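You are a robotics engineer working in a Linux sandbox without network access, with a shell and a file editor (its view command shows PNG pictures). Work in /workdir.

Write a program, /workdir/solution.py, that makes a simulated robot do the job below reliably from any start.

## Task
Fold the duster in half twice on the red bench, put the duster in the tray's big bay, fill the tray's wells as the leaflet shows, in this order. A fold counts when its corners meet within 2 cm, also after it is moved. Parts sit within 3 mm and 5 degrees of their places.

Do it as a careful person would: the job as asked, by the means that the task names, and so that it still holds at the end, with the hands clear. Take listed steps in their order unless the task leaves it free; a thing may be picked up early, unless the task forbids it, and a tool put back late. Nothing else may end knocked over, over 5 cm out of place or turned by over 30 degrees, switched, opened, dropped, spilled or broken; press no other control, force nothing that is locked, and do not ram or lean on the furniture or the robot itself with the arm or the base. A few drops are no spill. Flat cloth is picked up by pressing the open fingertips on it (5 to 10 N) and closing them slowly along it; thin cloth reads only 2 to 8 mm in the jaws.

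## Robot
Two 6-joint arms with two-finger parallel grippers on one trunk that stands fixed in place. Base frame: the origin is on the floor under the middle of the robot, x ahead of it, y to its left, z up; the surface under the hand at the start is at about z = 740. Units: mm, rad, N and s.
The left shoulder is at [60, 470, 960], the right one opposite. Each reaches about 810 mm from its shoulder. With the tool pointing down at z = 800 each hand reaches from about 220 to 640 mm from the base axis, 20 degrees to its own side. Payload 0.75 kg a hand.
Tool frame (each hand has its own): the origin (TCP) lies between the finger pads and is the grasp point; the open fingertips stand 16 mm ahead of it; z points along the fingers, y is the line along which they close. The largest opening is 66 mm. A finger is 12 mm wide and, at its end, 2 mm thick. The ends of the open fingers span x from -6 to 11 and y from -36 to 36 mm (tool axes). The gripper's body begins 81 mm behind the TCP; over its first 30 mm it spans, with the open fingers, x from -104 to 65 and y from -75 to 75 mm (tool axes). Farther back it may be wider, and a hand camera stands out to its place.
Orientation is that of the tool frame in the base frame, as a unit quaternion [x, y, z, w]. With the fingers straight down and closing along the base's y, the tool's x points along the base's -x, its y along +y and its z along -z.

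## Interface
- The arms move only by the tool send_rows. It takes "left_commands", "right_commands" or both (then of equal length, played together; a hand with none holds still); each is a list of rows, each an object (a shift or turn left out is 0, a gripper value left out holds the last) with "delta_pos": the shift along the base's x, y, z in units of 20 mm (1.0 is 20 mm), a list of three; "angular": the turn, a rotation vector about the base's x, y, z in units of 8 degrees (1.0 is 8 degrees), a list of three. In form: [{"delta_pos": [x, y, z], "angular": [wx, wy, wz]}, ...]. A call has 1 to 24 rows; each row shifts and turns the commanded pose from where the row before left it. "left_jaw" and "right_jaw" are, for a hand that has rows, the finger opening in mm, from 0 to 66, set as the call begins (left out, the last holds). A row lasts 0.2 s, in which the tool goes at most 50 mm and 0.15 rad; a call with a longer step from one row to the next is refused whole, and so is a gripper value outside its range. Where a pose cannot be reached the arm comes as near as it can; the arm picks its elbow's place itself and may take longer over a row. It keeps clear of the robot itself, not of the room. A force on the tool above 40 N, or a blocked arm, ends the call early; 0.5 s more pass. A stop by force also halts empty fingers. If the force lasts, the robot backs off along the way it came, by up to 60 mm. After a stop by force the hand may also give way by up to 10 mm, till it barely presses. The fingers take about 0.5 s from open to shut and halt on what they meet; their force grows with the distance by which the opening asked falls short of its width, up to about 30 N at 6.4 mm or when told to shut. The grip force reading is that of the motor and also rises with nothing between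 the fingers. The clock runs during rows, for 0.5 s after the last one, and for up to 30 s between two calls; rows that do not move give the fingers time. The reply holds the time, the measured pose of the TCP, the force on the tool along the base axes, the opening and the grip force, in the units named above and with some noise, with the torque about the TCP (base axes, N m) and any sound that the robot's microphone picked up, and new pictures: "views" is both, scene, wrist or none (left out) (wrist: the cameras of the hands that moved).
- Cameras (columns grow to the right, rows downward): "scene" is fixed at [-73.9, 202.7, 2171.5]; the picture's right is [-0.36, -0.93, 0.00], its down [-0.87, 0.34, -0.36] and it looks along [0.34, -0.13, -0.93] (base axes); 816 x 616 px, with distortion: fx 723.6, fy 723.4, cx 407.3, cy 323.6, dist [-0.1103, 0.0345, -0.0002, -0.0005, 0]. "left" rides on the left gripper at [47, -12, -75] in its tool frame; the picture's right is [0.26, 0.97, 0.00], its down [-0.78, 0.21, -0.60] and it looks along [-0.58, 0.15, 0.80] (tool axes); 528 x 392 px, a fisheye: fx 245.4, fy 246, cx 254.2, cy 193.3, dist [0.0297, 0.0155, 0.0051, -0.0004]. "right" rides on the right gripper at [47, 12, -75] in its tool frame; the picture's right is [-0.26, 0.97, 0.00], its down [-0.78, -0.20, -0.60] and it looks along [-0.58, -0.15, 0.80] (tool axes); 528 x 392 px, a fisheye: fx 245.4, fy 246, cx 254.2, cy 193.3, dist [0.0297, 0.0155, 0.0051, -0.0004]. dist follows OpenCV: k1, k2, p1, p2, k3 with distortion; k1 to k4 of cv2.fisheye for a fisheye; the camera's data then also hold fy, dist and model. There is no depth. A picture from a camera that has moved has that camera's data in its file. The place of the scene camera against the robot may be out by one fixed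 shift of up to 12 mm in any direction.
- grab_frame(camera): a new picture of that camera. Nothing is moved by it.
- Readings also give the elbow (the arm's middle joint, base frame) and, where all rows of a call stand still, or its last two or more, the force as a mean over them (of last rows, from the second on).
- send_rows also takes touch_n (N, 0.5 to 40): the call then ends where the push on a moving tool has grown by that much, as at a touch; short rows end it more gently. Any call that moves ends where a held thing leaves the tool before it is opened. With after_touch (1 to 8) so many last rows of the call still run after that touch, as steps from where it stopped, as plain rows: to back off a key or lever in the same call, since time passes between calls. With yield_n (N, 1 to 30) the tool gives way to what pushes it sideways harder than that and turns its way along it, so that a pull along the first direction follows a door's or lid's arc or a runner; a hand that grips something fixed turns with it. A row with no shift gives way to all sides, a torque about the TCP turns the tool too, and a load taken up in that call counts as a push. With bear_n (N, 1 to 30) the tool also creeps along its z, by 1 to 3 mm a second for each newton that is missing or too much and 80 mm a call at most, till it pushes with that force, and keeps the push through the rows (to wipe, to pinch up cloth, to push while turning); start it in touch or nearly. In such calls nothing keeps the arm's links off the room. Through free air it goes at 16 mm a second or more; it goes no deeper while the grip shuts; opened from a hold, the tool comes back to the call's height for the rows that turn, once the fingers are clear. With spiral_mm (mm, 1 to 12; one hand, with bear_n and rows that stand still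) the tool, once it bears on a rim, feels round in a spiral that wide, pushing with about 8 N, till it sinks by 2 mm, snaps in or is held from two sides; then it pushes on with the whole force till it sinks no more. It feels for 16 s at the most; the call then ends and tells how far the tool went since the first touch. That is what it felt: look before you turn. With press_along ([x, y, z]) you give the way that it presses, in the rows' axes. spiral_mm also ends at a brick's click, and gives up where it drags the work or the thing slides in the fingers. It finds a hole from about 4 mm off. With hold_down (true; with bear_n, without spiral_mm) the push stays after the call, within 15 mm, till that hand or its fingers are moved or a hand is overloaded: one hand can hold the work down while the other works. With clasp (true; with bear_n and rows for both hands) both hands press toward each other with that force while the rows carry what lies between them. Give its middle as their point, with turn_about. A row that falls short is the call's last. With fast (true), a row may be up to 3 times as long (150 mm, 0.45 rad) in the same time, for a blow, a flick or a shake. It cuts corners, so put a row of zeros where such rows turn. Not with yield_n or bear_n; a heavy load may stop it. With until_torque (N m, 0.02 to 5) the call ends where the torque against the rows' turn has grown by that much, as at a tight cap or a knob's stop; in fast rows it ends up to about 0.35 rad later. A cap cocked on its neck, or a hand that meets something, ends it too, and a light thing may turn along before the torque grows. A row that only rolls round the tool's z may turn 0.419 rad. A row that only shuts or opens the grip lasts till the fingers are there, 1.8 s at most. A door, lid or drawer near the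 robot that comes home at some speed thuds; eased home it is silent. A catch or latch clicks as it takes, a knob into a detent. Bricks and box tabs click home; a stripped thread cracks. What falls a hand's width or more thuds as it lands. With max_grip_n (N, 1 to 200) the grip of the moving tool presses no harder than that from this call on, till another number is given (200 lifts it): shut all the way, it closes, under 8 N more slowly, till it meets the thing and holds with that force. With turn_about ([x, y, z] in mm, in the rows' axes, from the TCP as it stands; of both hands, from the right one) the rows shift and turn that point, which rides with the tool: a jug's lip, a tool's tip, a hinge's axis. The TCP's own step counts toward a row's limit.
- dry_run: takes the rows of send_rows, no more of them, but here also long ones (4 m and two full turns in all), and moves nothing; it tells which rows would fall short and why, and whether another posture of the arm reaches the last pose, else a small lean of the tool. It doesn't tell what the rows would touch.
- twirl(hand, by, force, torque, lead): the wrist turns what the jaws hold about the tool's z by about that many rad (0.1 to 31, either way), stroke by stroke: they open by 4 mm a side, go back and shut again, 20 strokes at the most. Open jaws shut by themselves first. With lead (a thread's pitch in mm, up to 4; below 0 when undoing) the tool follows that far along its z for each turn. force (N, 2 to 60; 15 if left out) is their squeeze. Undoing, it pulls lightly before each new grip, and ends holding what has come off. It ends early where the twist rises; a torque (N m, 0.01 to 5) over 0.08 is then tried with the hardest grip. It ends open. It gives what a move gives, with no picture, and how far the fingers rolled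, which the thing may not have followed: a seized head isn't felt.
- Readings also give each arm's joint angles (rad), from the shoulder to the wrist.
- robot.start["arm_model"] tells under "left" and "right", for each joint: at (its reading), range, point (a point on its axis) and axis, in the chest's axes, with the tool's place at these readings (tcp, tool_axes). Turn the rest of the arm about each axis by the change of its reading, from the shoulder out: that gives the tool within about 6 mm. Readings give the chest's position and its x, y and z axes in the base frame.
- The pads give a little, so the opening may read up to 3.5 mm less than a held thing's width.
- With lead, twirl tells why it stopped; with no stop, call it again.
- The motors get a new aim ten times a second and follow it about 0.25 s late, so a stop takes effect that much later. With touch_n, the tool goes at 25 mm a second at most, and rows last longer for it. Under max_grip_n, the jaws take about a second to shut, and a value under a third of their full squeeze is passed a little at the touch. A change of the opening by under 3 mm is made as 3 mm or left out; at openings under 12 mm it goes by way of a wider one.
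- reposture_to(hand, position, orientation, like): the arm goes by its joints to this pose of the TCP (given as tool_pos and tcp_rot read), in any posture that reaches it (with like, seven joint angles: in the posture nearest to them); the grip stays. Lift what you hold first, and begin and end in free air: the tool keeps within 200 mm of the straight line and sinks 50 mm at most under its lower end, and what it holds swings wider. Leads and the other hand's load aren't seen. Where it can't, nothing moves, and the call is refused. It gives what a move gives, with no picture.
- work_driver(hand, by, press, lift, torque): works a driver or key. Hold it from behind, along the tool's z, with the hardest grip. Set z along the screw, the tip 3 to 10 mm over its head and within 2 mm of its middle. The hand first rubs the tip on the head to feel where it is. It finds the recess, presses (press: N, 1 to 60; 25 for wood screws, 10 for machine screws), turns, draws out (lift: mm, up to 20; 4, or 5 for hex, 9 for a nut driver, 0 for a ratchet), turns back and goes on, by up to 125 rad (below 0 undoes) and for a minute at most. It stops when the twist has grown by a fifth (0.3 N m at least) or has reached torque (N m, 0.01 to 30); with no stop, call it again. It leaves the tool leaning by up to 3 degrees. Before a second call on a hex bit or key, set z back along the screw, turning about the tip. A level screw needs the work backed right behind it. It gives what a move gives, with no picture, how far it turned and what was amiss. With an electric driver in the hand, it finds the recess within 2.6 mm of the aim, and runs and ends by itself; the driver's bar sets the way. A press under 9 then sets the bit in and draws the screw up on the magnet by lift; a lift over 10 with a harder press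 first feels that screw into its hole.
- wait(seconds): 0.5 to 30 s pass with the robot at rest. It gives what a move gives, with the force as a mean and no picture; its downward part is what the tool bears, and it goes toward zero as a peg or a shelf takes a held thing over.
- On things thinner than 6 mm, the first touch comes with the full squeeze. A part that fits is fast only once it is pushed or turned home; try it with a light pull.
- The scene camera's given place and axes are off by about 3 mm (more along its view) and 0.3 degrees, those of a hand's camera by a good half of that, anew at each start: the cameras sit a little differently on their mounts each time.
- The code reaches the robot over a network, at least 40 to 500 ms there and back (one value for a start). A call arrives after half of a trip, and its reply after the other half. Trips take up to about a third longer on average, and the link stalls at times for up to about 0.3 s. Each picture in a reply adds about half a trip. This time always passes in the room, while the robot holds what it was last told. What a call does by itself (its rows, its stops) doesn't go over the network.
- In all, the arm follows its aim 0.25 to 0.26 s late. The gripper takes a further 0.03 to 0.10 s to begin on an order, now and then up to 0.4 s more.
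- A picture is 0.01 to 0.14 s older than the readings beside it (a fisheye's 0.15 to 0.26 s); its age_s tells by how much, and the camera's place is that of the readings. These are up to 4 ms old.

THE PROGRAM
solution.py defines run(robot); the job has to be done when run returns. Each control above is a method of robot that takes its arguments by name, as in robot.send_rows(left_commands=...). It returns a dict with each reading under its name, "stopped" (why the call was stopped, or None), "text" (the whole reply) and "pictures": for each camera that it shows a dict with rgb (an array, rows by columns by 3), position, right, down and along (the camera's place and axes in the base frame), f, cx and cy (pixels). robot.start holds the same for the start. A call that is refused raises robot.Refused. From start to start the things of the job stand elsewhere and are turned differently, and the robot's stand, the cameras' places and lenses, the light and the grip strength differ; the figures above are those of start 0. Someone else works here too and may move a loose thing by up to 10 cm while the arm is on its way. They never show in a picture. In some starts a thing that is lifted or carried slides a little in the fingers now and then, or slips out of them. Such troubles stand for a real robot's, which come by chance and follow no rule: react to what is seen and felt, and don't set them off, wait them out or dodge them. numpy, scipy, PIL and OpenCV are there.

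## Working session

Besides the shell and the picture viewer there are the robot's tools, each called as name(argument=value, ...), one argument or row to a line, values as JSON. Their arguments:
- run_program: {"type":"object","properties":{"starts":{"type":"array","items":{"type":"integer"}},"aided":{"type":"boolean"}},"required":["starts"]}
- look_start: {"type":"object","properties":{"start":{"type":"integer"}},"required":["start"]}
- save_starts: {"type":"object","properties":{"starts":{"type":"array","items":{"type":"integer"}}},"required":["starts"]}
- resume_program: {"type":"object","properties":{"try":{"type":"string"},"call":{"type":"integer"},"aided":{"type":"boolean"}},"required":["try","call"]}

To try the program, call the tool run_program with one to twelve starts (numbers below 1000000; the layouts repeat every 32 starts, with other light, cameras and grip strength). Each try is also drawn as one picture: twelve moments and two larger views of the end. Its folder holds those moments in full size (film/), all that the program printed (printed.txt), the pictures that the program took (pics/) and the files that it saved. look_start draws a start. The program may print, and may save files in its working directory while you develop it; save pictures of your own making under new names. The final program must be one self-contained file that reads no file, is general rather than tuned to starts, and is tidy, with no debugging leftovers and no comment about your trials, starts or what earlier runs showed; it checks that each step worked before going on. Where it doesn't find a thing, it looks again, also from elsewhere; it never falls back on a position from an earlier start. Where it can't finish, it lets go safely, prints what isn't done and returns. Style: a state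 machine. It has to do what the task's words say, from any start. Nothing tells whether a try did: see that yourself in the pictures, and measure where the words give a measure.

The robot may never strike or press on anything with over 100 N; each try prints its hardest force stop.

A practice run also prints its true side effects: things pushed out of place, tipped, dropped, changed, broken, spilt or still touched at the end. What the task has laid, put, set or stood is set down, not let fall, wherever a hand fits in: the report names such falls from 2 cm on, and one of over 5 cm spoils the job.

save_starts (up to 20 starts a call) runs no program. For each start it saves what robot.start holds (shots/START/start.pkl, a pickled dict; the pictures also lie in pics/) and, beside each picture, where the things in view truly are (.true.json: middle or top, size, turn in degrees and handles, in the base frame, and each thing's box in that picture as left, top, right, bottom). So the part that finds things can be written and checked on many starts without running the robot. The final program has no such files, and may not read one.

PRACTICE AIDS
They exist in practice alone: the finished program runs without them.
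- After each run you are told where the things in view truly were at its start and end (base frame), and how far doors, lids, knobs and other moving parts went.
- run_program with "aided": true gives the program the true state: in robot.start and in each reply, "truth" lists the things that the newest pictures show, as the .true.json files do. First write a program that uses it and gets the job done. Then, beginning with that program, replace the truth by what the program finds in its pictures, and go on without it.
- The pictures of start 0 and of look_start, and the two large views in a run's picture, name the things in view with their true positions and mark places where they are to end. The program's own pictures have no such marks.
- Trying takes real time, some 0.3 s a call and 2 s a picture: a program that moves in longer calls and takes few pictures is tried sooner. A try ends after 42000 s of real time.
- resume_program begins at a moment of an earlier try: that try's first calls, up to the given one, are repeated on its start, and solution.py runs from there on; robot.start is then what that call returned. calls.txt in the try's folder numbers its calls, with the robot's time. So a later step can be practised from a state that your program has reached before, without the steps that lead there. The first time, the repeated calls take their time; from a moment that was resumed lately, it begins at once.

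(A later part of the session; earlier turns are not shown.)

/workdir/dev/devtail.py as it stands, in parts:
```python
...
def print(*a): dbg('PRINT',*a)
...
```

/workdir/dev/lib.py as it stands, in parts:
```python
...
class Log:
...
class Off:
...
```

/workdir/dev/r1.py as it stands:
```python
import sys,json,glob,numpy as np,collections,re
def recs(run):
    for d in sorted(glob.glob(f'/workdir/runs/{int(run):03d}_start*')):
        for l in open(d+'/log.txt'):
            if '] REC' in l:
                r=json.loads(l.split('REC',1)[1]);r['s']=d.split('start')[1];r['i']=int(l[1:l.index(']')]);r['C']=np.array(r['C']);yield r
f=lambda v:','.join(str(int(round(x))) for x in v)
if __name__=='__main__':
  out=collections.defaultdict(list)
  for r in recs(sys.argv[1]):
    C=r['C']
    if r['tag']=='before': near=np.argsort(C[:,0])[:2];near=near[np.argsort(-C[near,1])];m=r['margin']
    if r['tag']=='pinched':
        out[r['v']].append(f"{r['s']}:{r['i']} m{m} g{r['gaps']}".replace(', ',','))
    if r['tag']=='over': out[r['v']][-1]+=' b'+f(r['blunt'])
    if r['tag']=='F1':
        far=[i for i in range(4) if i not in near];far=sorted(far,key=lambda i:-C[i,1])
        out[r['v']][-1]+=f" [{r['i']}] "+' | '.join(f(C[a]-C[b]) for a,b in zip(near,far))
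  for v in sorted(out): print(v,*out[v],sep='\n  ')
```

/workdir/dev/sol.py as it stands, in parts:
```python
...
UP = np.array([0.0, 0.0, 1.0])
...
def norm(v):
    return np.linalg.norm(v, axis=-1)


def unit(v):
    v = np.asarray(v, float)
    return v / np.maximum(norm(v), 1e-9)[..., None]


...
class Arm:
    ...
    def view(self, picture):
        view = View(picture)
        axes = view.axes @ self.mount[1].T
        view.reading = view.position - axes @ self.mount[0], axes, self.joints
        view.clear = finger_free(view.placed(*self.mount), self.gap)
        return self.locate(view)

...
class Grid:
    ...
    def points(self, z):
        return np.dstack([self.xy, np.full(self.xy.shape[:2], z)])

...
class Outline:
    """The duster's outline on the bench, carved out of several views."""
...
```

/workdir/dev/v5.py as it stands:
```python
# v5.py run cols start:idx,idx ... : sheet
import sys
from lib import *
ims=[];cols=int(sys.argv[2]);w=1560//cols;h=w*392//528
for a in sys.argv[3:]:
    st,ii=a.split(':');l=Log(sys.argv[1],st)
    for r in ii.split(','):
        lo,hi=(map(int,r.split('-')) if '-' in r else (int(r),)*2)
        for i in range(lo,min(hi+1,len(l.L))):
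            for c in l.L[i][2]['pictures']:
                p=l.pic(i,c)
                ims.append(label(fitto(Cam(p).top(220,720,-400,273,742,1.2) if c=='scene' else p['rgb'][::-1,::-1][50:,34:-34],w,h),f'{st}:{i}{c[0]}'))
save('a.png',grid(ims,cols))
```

View /workdir/tmp/a.png

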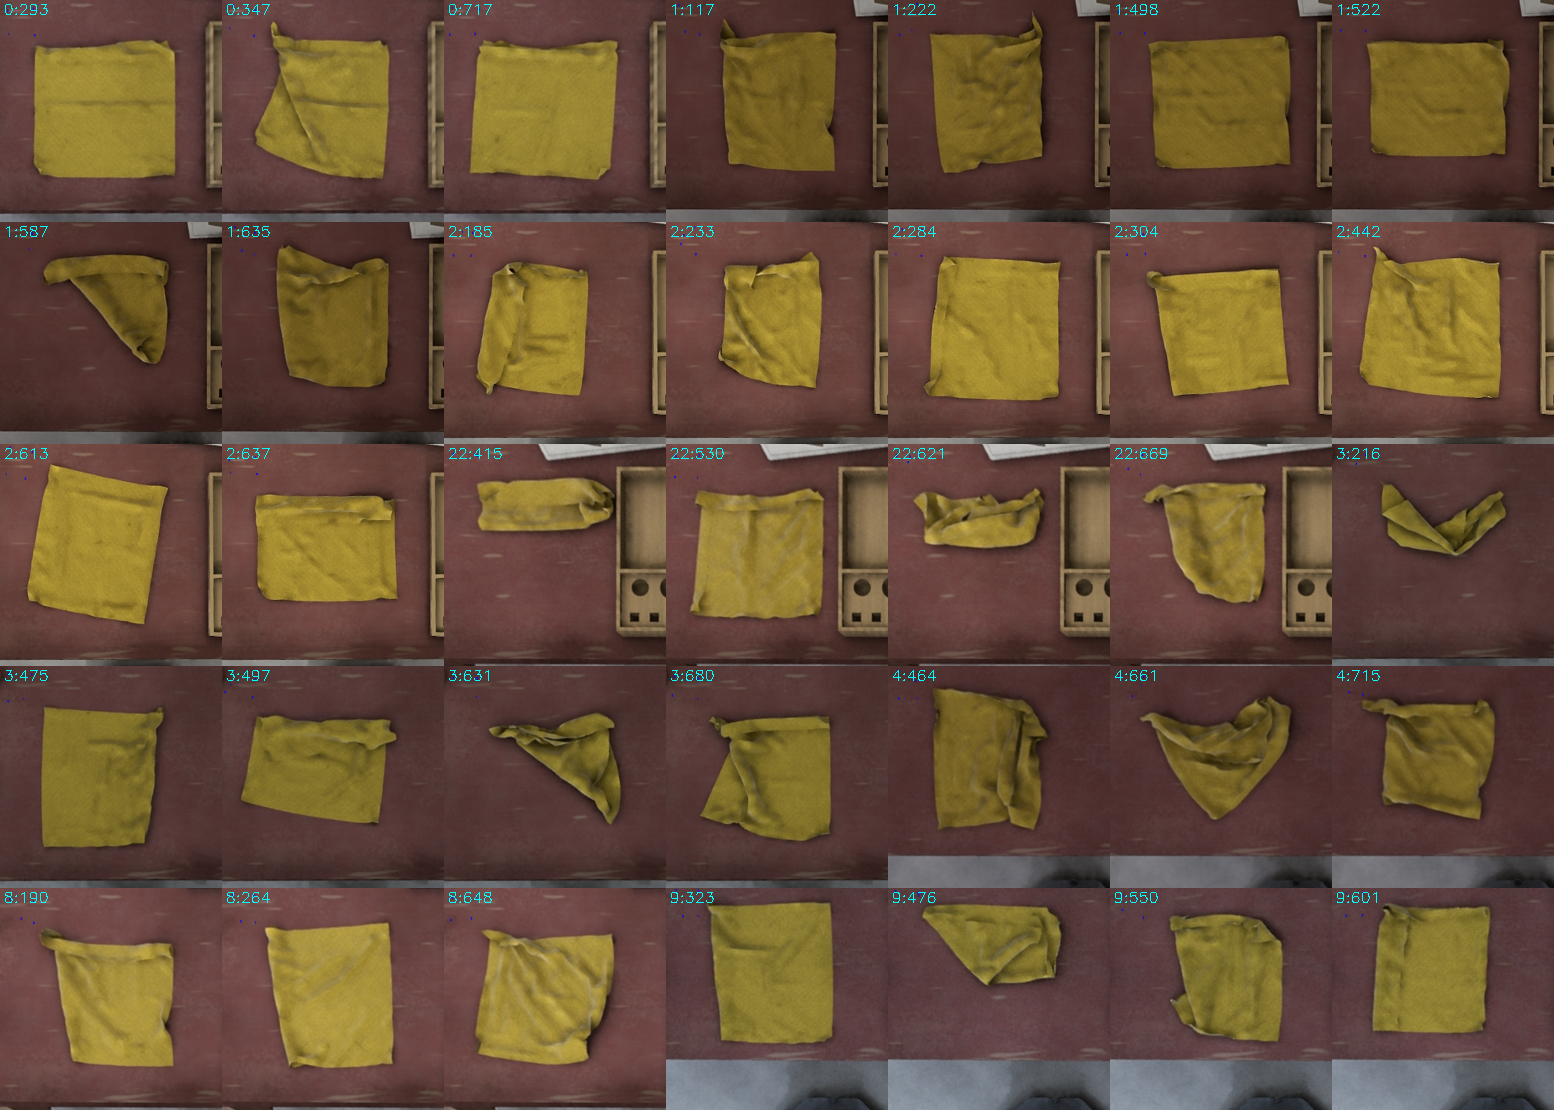

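```bash
cd /workdir/dev; python v5.py 051 5 10:404-442 12:781-830 8:592-644 | head; python - <<'E'
from lib import *
l=Log('051','10')
for i in range(404,412):
    t=l.L[i][2].get('truth')
    if t:
        print([x for x in (t['things'] if isinstance(t,dict) else t) if x['name']=='duster']);break
E
```

```text
[{'name': 'duster', 'centre': [373.0, 109.0, 744.0], 'corners': [[295.0, -23.0, 765.0], [430.0, -55.0, 754.0], [452.0, 262.0, 753.0], [304.0, 263.0, 742.0]], 'top_z': 766.0, 'own_corners': [[304.0, 263.0, 742.0], [309.0, 262.0, 741.0], [297.0, -22.0, 754.0], [295.0, -23.0, 765.0]], 'lies_open': 0.45}]
```

View /workdir/tmp/a.png

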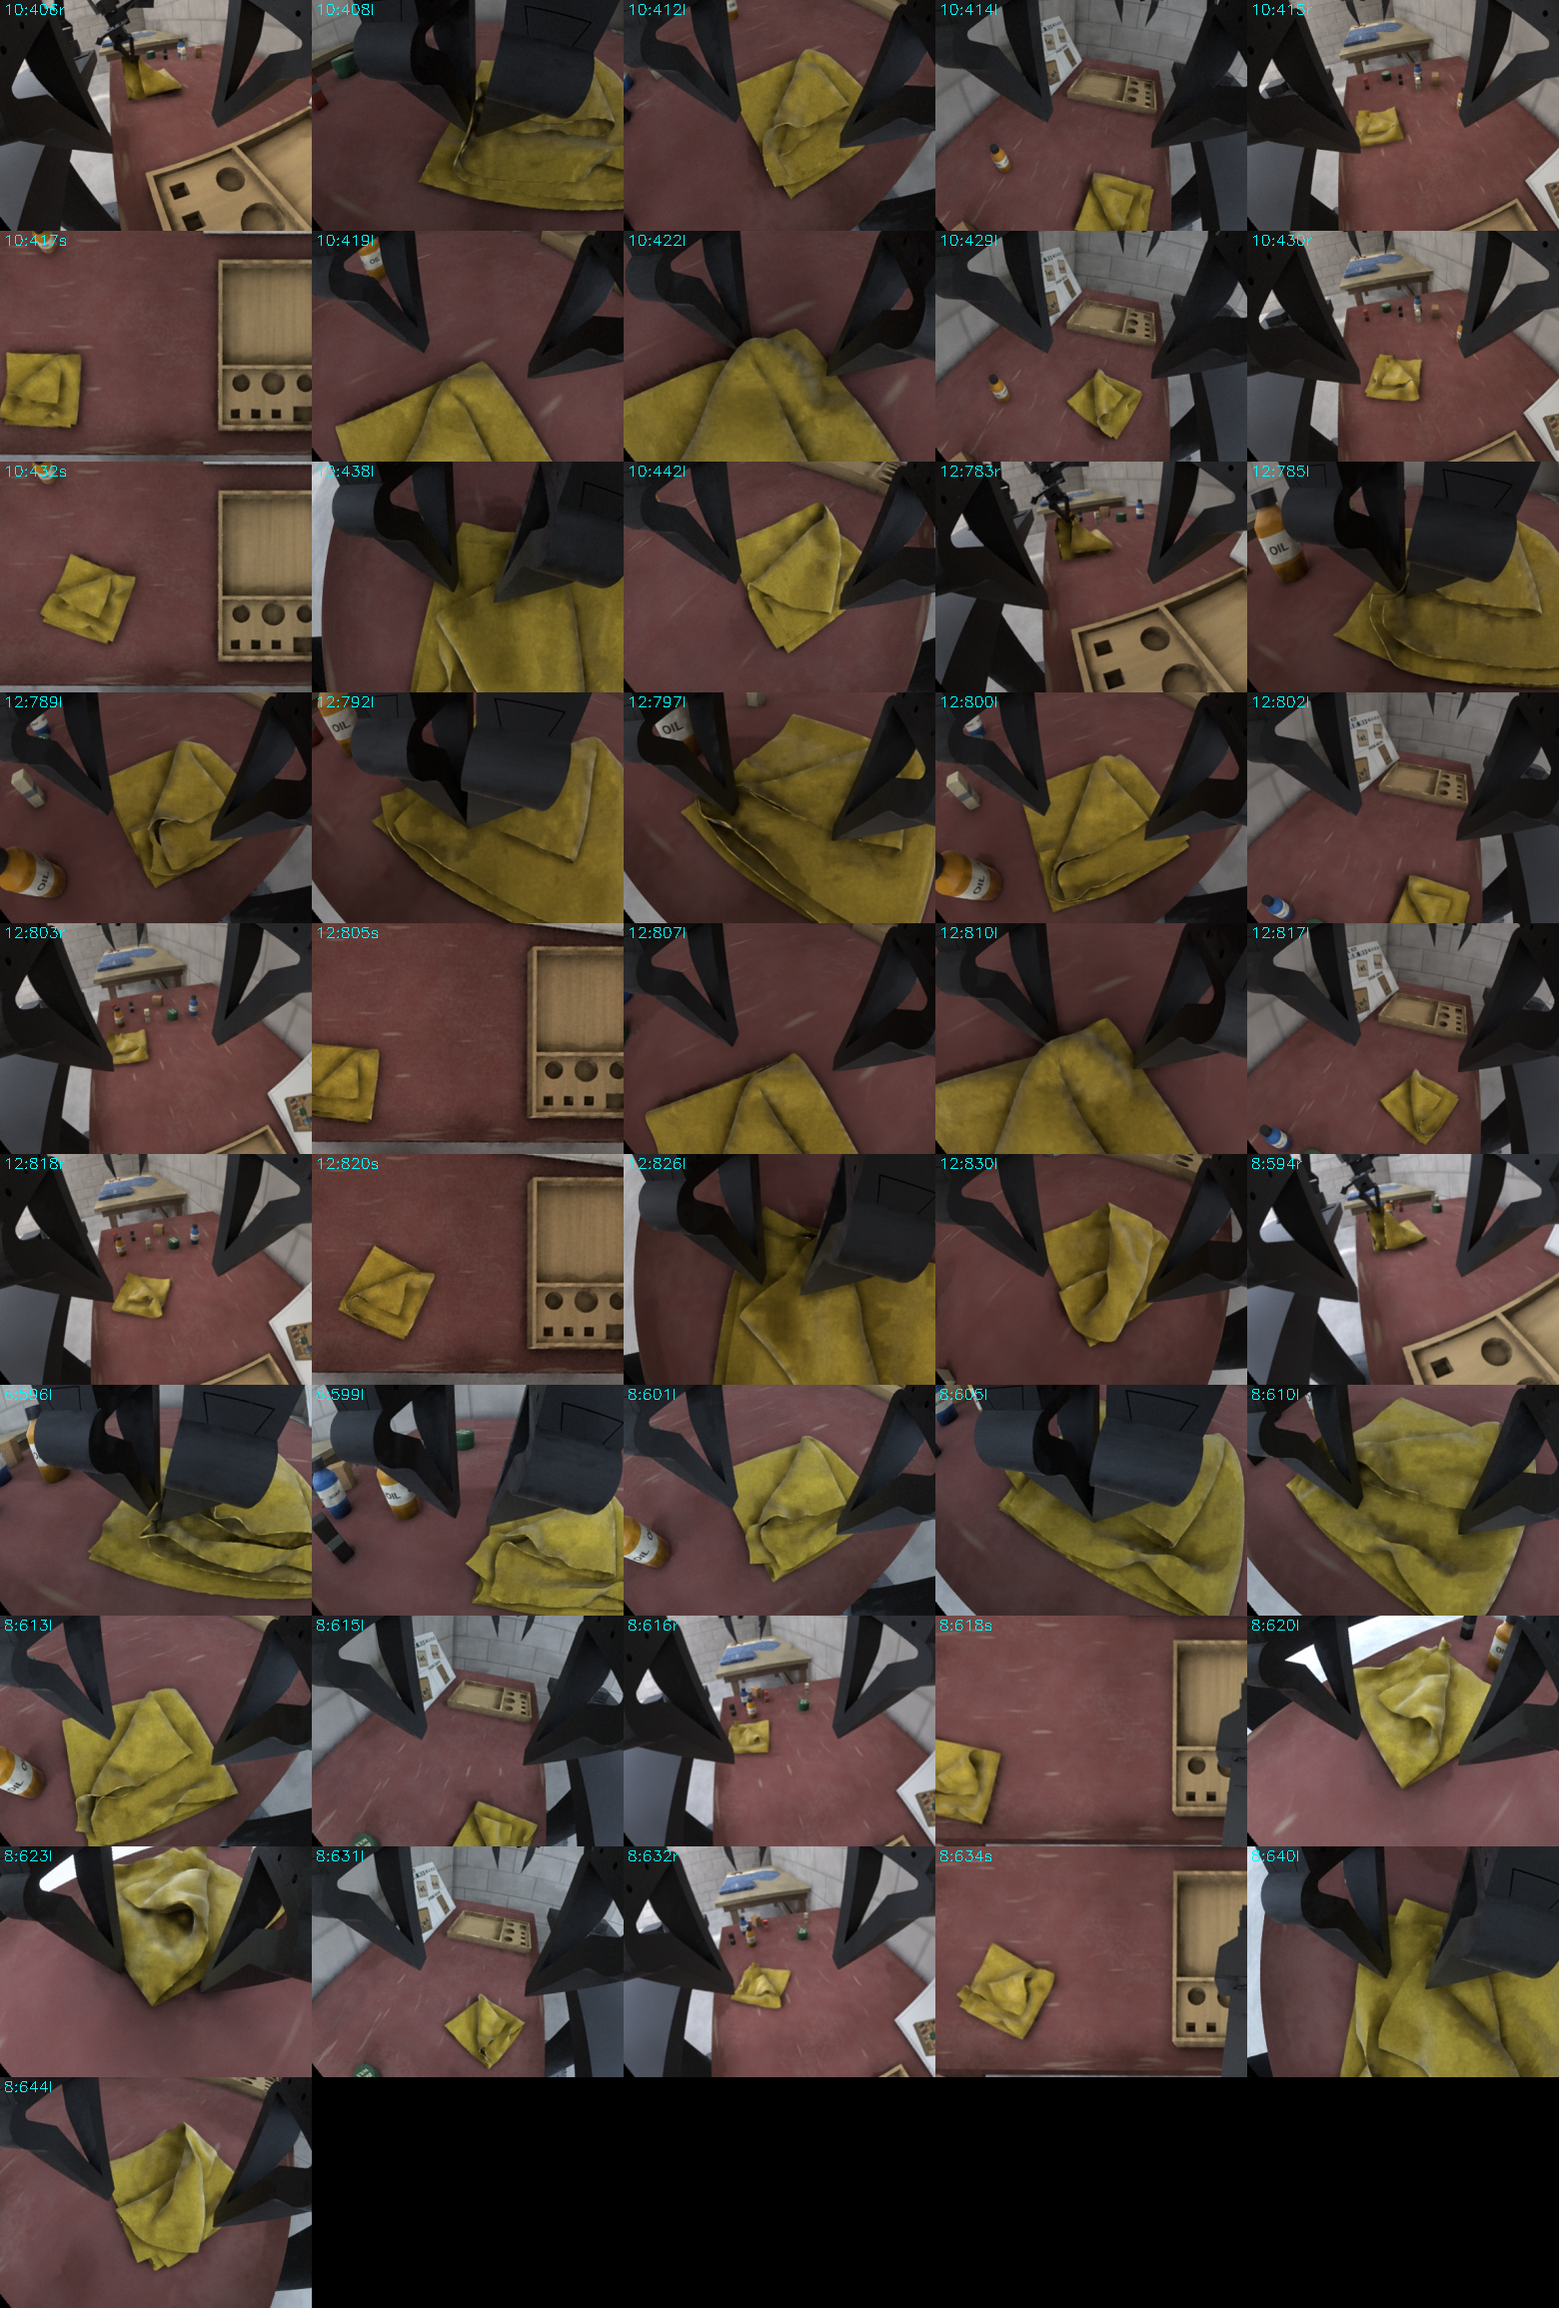

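```bash
cd /workdir/dev; python - <<'E'
from lib import *
for st,i in (('1',289),('1',449),('10',263),('10',357),('22',194),('4',582),('8',366)):
    l=Log('052',st);print(st,i)
    for h in ('left','right'):
        print('   ',h[0],' | '.join(f"{k.get(h+'_jaw','')}>{r[h+'_finger_gap']} g{r[h+'_grip_force']:.0f} y{r[h+'_tool_pos'][1]:.0f} z{r[h+'_tool_pos'][2]:.0f} F{r[h+'_ft_force'][1]:.0f},{r[h+'_ft_force'][2]:.0f}" for n,k,r in l.L[i-2:i+9] if n=='send_rows'))
E
```

```text
1 289
    l >40.1 g0 y-108 z764 F19,11 | 28.0>27.8 g0 y-100 z763 F-12,4 | 14.0>11.8 g0 y-93 z764 F-12,5 | 0.0>2.2 g23 y-86 z764 F-10,5 | 0.0>2.2 g23 y-86 z764 F-11,6 | >2.2 g24 y-84 z772 F-4,-4 | >2.2 g23 y24 z1076 F-7,1 | >2.2 g22 y75 z1079 F4,-4 | >2.2 g23 y74 z1073 F-9,2
    r >42.7 g1 y-90 z756 F3,15 | 28.0>27.6 g0 y-80 z756 F-9,5 | 14.0>13.4 g0 y-72 z756 F-8,7 | 0.0>8.9 g23 y-66 z756 F-10,6 | 0.0>8.9 g23 y-65 z756 F-9,6 | >8.9 g23 y-70 z768 F7,-2 | >9.1 g23 y-9 z1060 F-0,-4 | >8.9 g23 y-50 z1066 F10,4 | >9.1 g23 y-50 z1066 F10,2
1 449
    l >40.3 g0 y-96 z762 F15,14 | 28.0>25.4 g0 y-88 z762 F-5,7 | 14.0>12.5 g2 y-81 z762 F-7,5 | 0.0>9.4 g23 y-74 z762 F-4,4 | 0.0>9.4 g23 y-74 z762 F-5,6 | >9.1 g23 y-71 z768 F2,-3 | >9.1 g22 y22 z1075 F0,-4 | >1.7 g6 y74 z1082 F5,-4 | >1.7 g6 y75 z1073 F-5,2
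    r >42.0 g1 y-80 z756 F-7,11 | 28.0>27.6 g0 y-69 z756 F-9,6 | 14.0>14.2 g0 y-61 z756 F-8,6 | 0.0>2.6 g8 y-55 z756 F-9,7 | 0.0>2.6 g8 y-55 z756 F-9,7 | >2.6 g8 y-60 z768 F10,-2 | >2.6 g7 y-11 z1060 F-0,-3 | >2.4 g8 y-51 z1064 F8,4 | >2.4 g7 y-50 z1066 F6,3
10 263
    l >40.3 g0 y-74 z758 F12,15 | 28.0>26.5 g0 y-66 z759 F-8,4 | 14.0>14.6 g0 y-60 z759 F-10,6 | 0.0>8.3 g20 y-53 z759 F-6,6 | 0.0>8.3 g20 y-53 z759 F-7,5 | >7.9 g20 y-54 z769 F-8,-3 | >7.9 g20 y45 z1066 F0,-3 | >1.6 g33 y87 z1071 F2,-3 | >1.6 g33 y88 z1067 F-5,2
    r >42.1 g2 y-79 z757 F2,15 | 28.0>28.8 g2 y-73 z757 F-12,9 | 14.0>13.7 g0 y-63 z757 F-9,7 | 0.0>1.6 g33 y-56 z757 F-9,6 | 0.0>1.6 g32 y-56 z757 F-9,6 | >1.4 g32 y-60 z769 F9,-3 | >1.4 g33 y-8 z1065 F2,-1 | >1.4 g33 y-48 z1067 F4,-0 | >1.4 g33 y-48 z1069 F6,2
10 357
    l >41.2 g0 y-76 z759 F14,11 | 28.0>28.3 g0 y-65 z759 F-9,4 | 14.0>13.9 g1 y-58 z759 F-9,5 | 0.0>2.0 g12 y-52 z759 F-9,6 | 0.0>2.0 g12 y-52 z759 F-9,6 | >1.6 g12 y-49 z770 F-2,-3 | >1.6 g12 y36 z1048 F-5,0 | >1.6 g11 y90 z1073 F5,-3 | >1.6 g11 y90 z1067 F-5,2
    r >42.1 g1 y-85 z757 F-6,11 | 28.0>28.1 g0 y-74 z757 F-8,9 | 14.0>13.1 g0 y-65 z757 F-9,9 | 0.0>7.2 g21 y-59 z758 F-9,8 | 0.0>7.2 g21 y-59 z758 F-9,9 | >7.2 g21 y-64 z766 F8,-2 | >7.6 g22 y-9 z1047 F-1,-4 | >7.9 g23 y-50 z1068 F8,4 | >7.9 g23 y-54 z1066 F7,3
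22 194
    l >40.7 g0 y-65 z758 F6,17 | 28.0>27.7 g0 y-57 z758 F-10,4 | 14.0>12.5 g0 y-50 z758 F-10,5 | 0.0>3.8 g4 y-42 z758 F-9,5 | 0.0>3.8 g4 y-42 z758 F-9,4 | >2.3 g33 y-40 z769 F2,-4 | >2.3 g33 y49 z1063 F0,-3 | >2.3 g33 y91 z1077 F5,-4 | >2.3 g33 y92 z1068 F-5,2
    r >42.6 g2 y-81 z756 F-2,15 | 28.0>27.7 g0 y-72 z756 F-12,11 | 14.0>11.8 g0 y-64 z757 F-10,8 | 0.0>8.4 g11 y-56 z757 F-10,10 | 0.0>8.4 g12 y-56 z757 F-9,10 | >7.6 g9 y-60 z763 F10,-4 | >7.6 g9 y-12 z1068 F0,-3 | >6.8 g6 y-50 z1068 F9,5 | >6.8 g7 y-50 z1067 F7,2
4 582
    l >40.2 g0 y-45 z761 F16,15 | 28.0>27.9 g0 y-47 z761 F-2,4 | 14.0>14.1 g0 y-42 z761 F-11,3 | 0.0>8.7 g13 y-36 z762 F-9,2 | 0.0>8.7 g13 y-36 z762 F-9,3 | >8.7 g12 y-20 z764 F-8,-4 | >9.0 g13 y48 z1068 F1,-4 | >2.1 g12 y93 z1066 F3,-4 | >2.1 g11 y95 z1059 F-8,3
    r >42.6 g2 y-45 z757 F2,16 | 28.0>31.5 g0 y-46 z757 F-1,4 | 14.0>14.1 g0 y-39 z765 F-8,0 | 0.0>7.5 g23 y-32 z765 F-8,1 | 0.0>7.5 g23 y-32 z765 F-9,1 | >7.5 g24 y-23 z786 F-8,1 | >7.2 g22 y-6 z1059 F2,-3 | >7.2 g23 y-41 z1060 F9,3 | >7.2 g23 y-42 z1070 F10,2
8 366
    l >40.0 g0 y-64 z759 F14,13 | 28.0>27.7 g0 y-56 z759 F-9,5 | 14.0>13.9 g0 y-50 z760 F-11,5 | 0.0>5.4 g4 y-44 z760 F-10,4 | 0.0>5.4 g4 y-44 z760 F-10,5 | >2.2 g24 y-40 z768 F-1,-3 | >2.2 g24 y37 z1042 F1,-3 | >2.2 g24 y88 z1070 F5,-4 | >2.2 g24 y87 z1063 F-7,2
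    r >41.1 g0 y-68 z755 F-2,10 | 28.0>27.5 g0 y-60 z755 F-9,12 | 14.0>13.3 g0 y-54 z755 F-10,12 | 0.0>3.2 g6 y-48 z756 F-10,11 | 0.0>3.2 g6 y-48 z756 F-10,10 | >2.6 g4 y-49 z773 F8,-2 | >2.6 g5 y-1 z1036 F0,-2 | >2.6 g4 y-44 z1059 F4,-1 | >2.6 g5 y-45 z1068 F8,2
```

```bash
cd /workdir/dev; awk '/^\[33[0-9]\]|^\[34[0-9]\]/' ../runs/052_start1/log.txt | grep -v "press \|REC" | cut -c1-170 | tail -n +6 | head -14;  awk '/^\[39[2-9]\]|^\[40[0-9]\]/' ../runs/052_start4/log.txt | grep -v "press \|REC" | cut -c1-170| head -9; python v5.py 052 6 1:332-345 4:393-406 3:363-378 9:478-492
```

```text
[343]    TRUTH  [[588, 103, 892], [582, 109, 901], [580, 111, 898], [590, 99, 890]] 0.10 [12. 13.  5.  4. 17. 18.] 
[343] nearest corner [579.7  42.8 742. ] 137.20
[343] PRINT shake_out: the right hand can't get at the duster's corner
[396]    pressed [('l', -43, 0, array([ 0.2, -0.8, -0.3]), array([-4.,  6.,  9.]), '')]
[398]    pinched [2.7] [array([328. , 107.6, 755.7])]
[404]    TRUTH  [[597, 114, 890], [540, 98, 805], [598, 113, 891], [591, 121, 890]] 0.11 [ 2.  9. 11.] 
[404] nearest corner [520.7  68.8 742. ] 78.27
[404] PRINT shake_out: the right hand can't get at the duster's corner
```

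View /workdir/tmp/a.png

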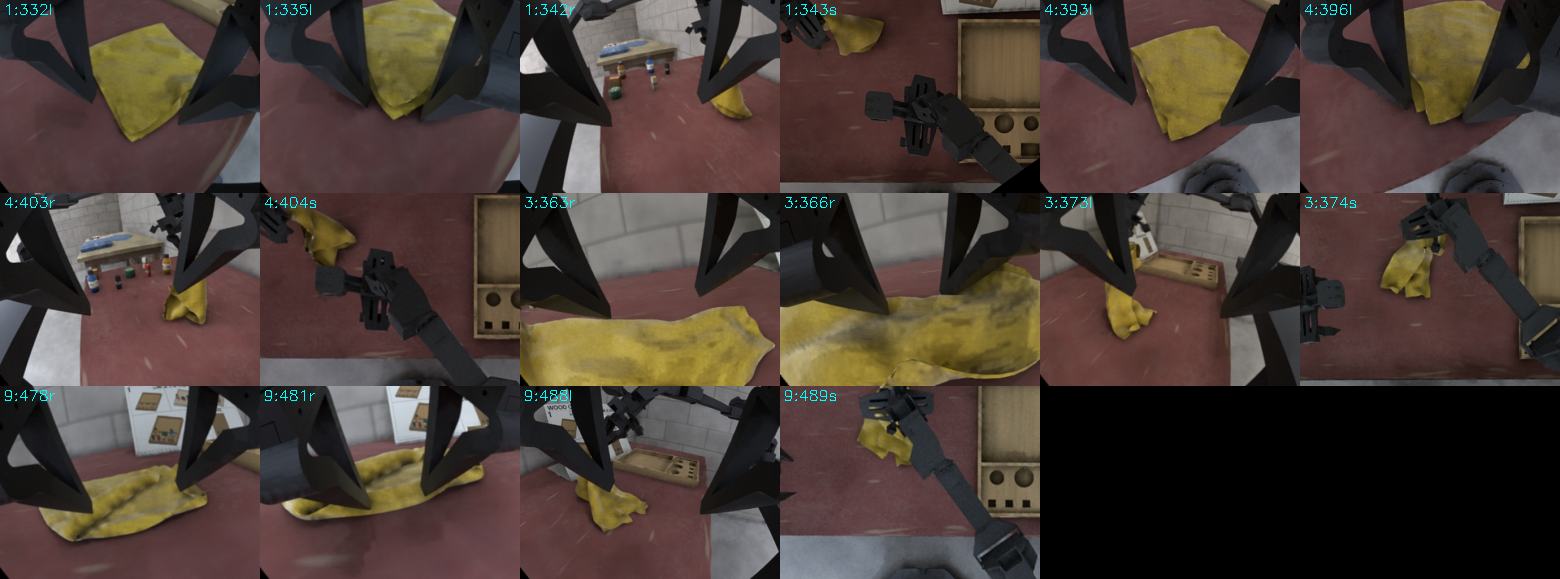

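```bash
cd /workdir/dev; python v5.py 052 4 10:505,636,690,238 0:257,683 22:117-120; cat q3.py | head -30; cat q6.py | head -30
```

```text
import sol,types,sys
from sol import *
from lib import load
def setup(s):
    d,T=load(s);g=Rig(types.SimpleNamespace(start=d))
    b=T['red bench'];t=T['wooden kit tray'];b=b.get('centre',b.get('top'))
    bay=T.get("tray's big bay",{'top':np.array(t['centre'])+[63,0.3,0]});bay=np.array(bay.get('centre',bay.get('top')))
    return g,Site(np.array([*b[:2],0.]),np.array([*t['centre'][:2],heading(bay-t['centre'])])),d,T
if __name__=='__main__':
  for s in range(32):
    g,site,d,T=setup(s);v=View(d['pictures']['scene']);x,y=site.strip
    ys=np.arange(0,500,5);p=v.project(np.c_[np.full(100,x),ys,np.full(100,742)]);ok=(p[:,0]>2)&(p[:,1]<613)
    print(s,int(site.front),site.tray[:2].astype(int),round(site.tray[2]/DEG,1),int(site.lane),int(y),'vis',ys[ok].max(),end=' | ')
from q3 import *
import time
for st,dx,dy,rot in ((22,0,0,0),(22,-8,12,4),(22,10,12,-4),(0,-8,-12,-4),(4,0,0,0),(9,0,0,0),(9,8,12,3)):
  g,site,d,T=setup(st);L,R=g.arms;ahead=along(rot*DEG);inward=np.cross(UP,ahead);K=np.array([site.hem+dx,STRIP_Y-157+dy,742]);t=time.time()
  pts={L:K+ahead*20,R:K+ahead*142}
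  _,poses=best_pair({a:pinch_poses(a,site,p+inward*11,heading(ahead),42,facing(ahead,8)) for a,p in pts.items()},42)
  D=lambda P:P and ' '.join('%d/%d'%(yaw_of(p[1])/DEG,norm(tilt_of(p[1]))/DEG) for p in P.values())
  out=[D(poses)]
  if poses:
    for a in g.arms: a.p,a.axes=a.aim=shifted(poses[a],inward*21+UP*20)
    h=Hold(g,site);h.go=lambda *s,**k:out.append(D(s[-1]));y=PACKET_Y
    try:
      h.lift(282,max(site.front+60,h.middle()[0]),y);h.draw_on(282,y,(site.front+90,150),(site.hem+242,100));h.go(h.at(site.hem+65,y,60));h.go(h.at(site.hem+20,y,30))
    except Trouble as e: out.append(str(e))
  K=np.array([site.hem+dx,PACKET_Y+78+dy,742]);inward=along((rot-45)*DEG)
  _, poses = best_pair({L:[(c,p) for c,p in pinch_poses(L,site,K+inward*72,heading(inward),22,facing(inward,.3,21*DEG)) if room(shifted(p,-inward*85),22,site.blocks())>5],R:pinch_poses(R,site,K+inward*180,heading(inward),14)},22)
  print(st,*out,'wipe',D(poses),round(time.time()-t,1),sep=' | ')
```

View /workdir/tmp/a.png

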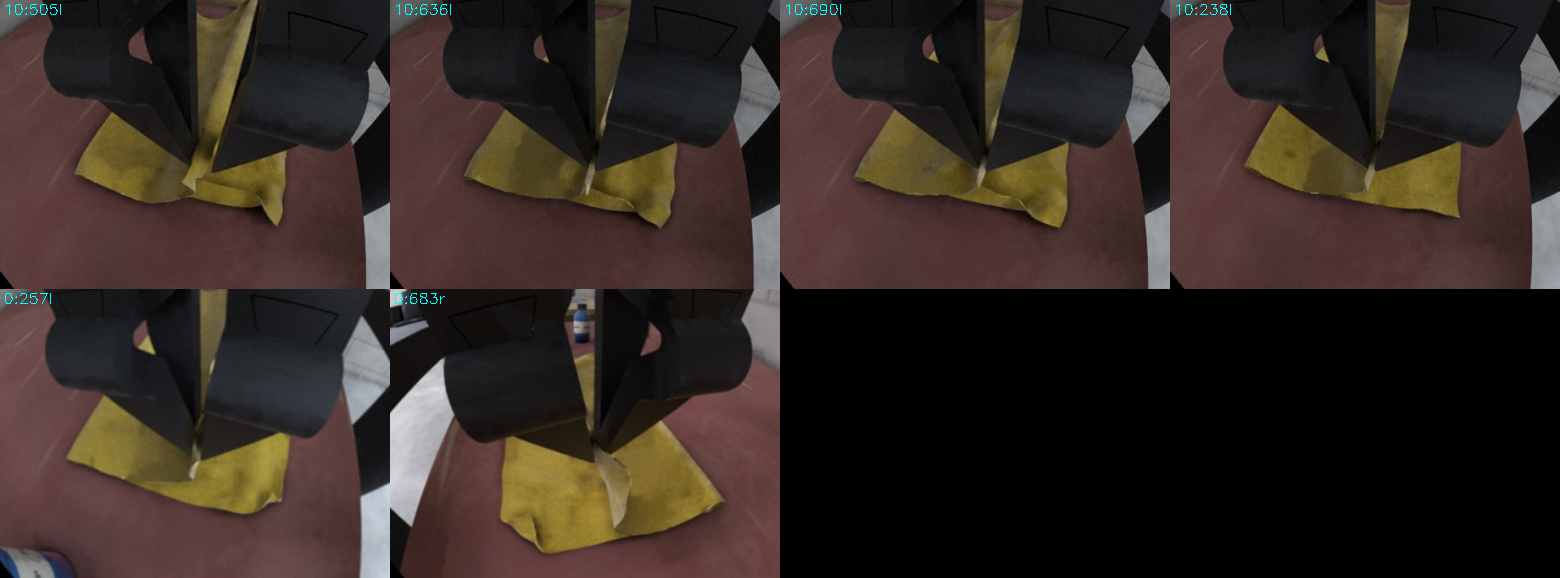

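```bash
cd /workdir/dev; grep -n -A32 "^class Off" lib.py; cat v6.py; cat build.sh ed.py
```

```text
62:class Off:
63-    "offline rig with the calibration of a run"
64-    def __init__(s,n,st,cal=None):
65-        import sol,types
66-        s.l=l=Log(n,st);c=[x for x in (Log(cal,st) if cal else l).S if x[2]=='calib'][-1][3:]
67-        s.rig=g=sol.Rig(types.SimpleNamespace(start=l.reply(0)))
68-        g.scene_error=np.array(c[2])
69-        for a,e in zip(g.arms,c[3:]): a.error=np.array(e)
70-        s.site=sol.Site(np.array(c[0]),np.array(c[1]))
71-    def at(s,i):
72-        while 'left_tool_pos' not in s.l.L[i][2]: i-=1
73-        for a in s.rig.arms: a.read(s.l.L[i][2]);a.resync()
74-    def view(s,i):
75-        s.at(i);c,p=next(iter(s.l.reply(i)['pictures'].items()))
76-        return s.rig.scene_view(p) if c=='scene' else getattr(s.rig,c).view(p)
# v6.py run cols start:i,... : top-down rectified crop round the true corners
import sys
from lib import *
from r1 import recs
R=list(recs(sys.argv[1]));ims=[];cols=int(sys.argv[2]);w=1560//cols
for a in sys.argv[3:]:
    st,ii=a.split(':');o=Off(sys.argv[1],st)
    for i in map(int,ii.split(',')):
        v=o.view(i);C=[r for r in R if r['s']==st and r['i']>=i][0]['C'];C=C[np.linalg.norm((C-v.tool[0])[:,:2],axis=1)<140];m=C.mean(0)
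        t=np.linspace(50,-50,w);X,Y=np.meshgrid(m[0]+20+t,m[1]-20*np.sign(m[1]-100)+t,indexing='ij')
        im=v.sample(v.rgb,np.dstack([X,Y,X*0+744]),cv2.INTER_CUBIC).copy()
        for c in C:
            q=v.hit(v.project(c[None]),744)[0];cv2.circle(im,(int(abs(Y[0]-q[1]).argmin()),int(abs(X[:,0]-q[0]).argmin())),3,(0,0,255),1)
        ims.append(label(im,f'{st}:{i}'))
save('a.png',grid(ims,cols))
#!/bin/bash
# build.sh [experiment.py]  -> dev build ; build.sh final -> clean build
cd /workdir/dev
python3 - "$@" <<'P'
import sys,glob,re
src='\n\n'.join(open(f).read().rstrip('\n')+'\n' for f in sorted(glob.glob('src/*.py')))
open('sol.py','w').write(src+'\ndef dbg(*a):\n    if VERBOSE: print(*a)\nVERBOSE=False\ndef keep(*a): pass\n')
if sys.argv[1:]==['final']:
    src=''.join(l for l in src.splitlines(True) if not re.match(r'\s*(dbg|keep)\(',l))
    open('../solution.py','w').write(src)
elif sys.argv[1:]:
    open('../solution.py','w').write(src+open('devtail.py').read()+''.join(open(f).read() for f in sys.argv[1:])+'\nrun=_wrap(run)\n')
P
def sub(f,*pairs):
    s=open(f).read()
    for a,b in zip(pairs[::2],pairs[1::2]):
        assert a in s,(f,a);s=s.replace(a,b)
    open(f,'w').write(s)
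def cut(f,a,b,new):
    s=open(f).read();i=s.index(a);j=s.index(b,i) if b else len(s)
    open(f,'w').write(s[:i]+new+s[j:])
```

```bash
cd /workdir/dev; ./build.sh; cat > r5.py <<'E'
from lib import *
from r1 import recs,f
import sol
from sol import *
R=[r for r in recs('052')];O={};stage=0;E=[]
for r in R:
    if r['tag']=='before': stage=1
    if r['tag']=='strip': stage=2
    if r['tag']!='over' or stage!=1: continue
    o=O.get(r['s']) or O.setdefault(r['s'],Off('052',r['s']))
    for k,side in enumerate((1,-1)):
        v=o.view(r['i']-1+k);ol=Outline([v],o.site);C=r['C'];low=C[np.argsort(C[:,2])[:2]];T=low[np.argmax(low[:,1]*side)]
        inward=unit(np.array([1,-side,0.]));g=np.array([o.site.hem,o.site.strip_y+side*157,742])
        P=ol.points[norm(ol.points-g)<55];d=P@inward;d-=d.min()
        tip=P[d<2].mean(0)-inward*3;w=np.ptp(P[d<7]@np.cross(inward,UP))/2-7
        e=np.array(r['ends'][k])-T;E.append([*e[:2],*(tip-T)[:2],w])
        if max(norm(e[:2]),norm((tip-T)[:2]))>7 or w>7: print(r['s'],r['i'],k,'z',int(T[2]-741),'meet',f(e[:2]),int(r['blunt'][k]),'tip',f((tip-T)[:2]),round(w))
E=np.array(E);E=E[E[:,4]<8];print(len(E),E.mean(0).round(1),E.std(0).round(1))
E
python r5.py
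```

```text
0 258 0 z 12 meet -9,19 12 tip -11,6 12
0 683 1 z 11 meet -21,-20 18 tip -10,-8 19
1 265 0 z 1 meet -6,2 0 tip -8,3 1
1 265 1 z 2 meet -10,17 4 tip -10,20 3
1 425 0 z 14 meet -12,0 1 tip -16,-1 1
1 425 1 z 0 meet -7,4 3 tip -7,5 0
10 333 0 z 19 meet -8,-1 4 tip -13,-5 3
10 452 0 z 4 meet -17,5 5 tip -16,1 8
10 506 0 z 10 meet -11,-13 5 tip -6,-4 -1
10 506 1 z 5 meet -3,7 2 tip -1,1 2
10 584 0 z 0 meet -15,8 10 tip -12,-1 7
10 584 1 z 14 meet 2,-14 15 tip -2,3 4
10 637 0 z 0 meet -13,-12 6 tip -5,-3 3
10 691 0 z 5 meet -9,-13 4 tip -3,-1 2
22 116 0 z 0 meet 182,20 99 tip 1,3 4
22 170 1 z 1 meet -1,7 3 tip -2,9 2
24 200 0 z 0 meet -9,3 1 tip -12,5 2
24 200 1 z 0 meet -9,11 1 tip -9,9 -1
24 325 0 z 0 meet -11,0 0 tip -12,5 0
24 325 1 z 1 meet -6,15 3 tip -9,9 0
24 536 0 z 14 meet -26,22 18 tip -19,7 13
24 536 1 z 16 meet -22,3 14 tip -8,5 7
3 286 0 z 0 meet 0,-4 5 tip 2,-7 2
4 215 0 z 2 meet 4,-10 2 tip 1,-2 -1
4 323 1 z 8 meet -10,0 6 tip -4,0 -3
8 692 0 z 17 meet 12,6 2 tip 2,-1 6
9 694 0 z 1 meet -4,-6 0 tip -3,-1 0
9 694 1 z 7 meet -8,19 2 tip -7,16 3
9 749 1 z 3 meet -7,3 2 tip -5,-1 1
62 [ 0.1  1.5 -2.8  1.5  1.4] [23.9  6.6  4.2  4.3  1.9]
```

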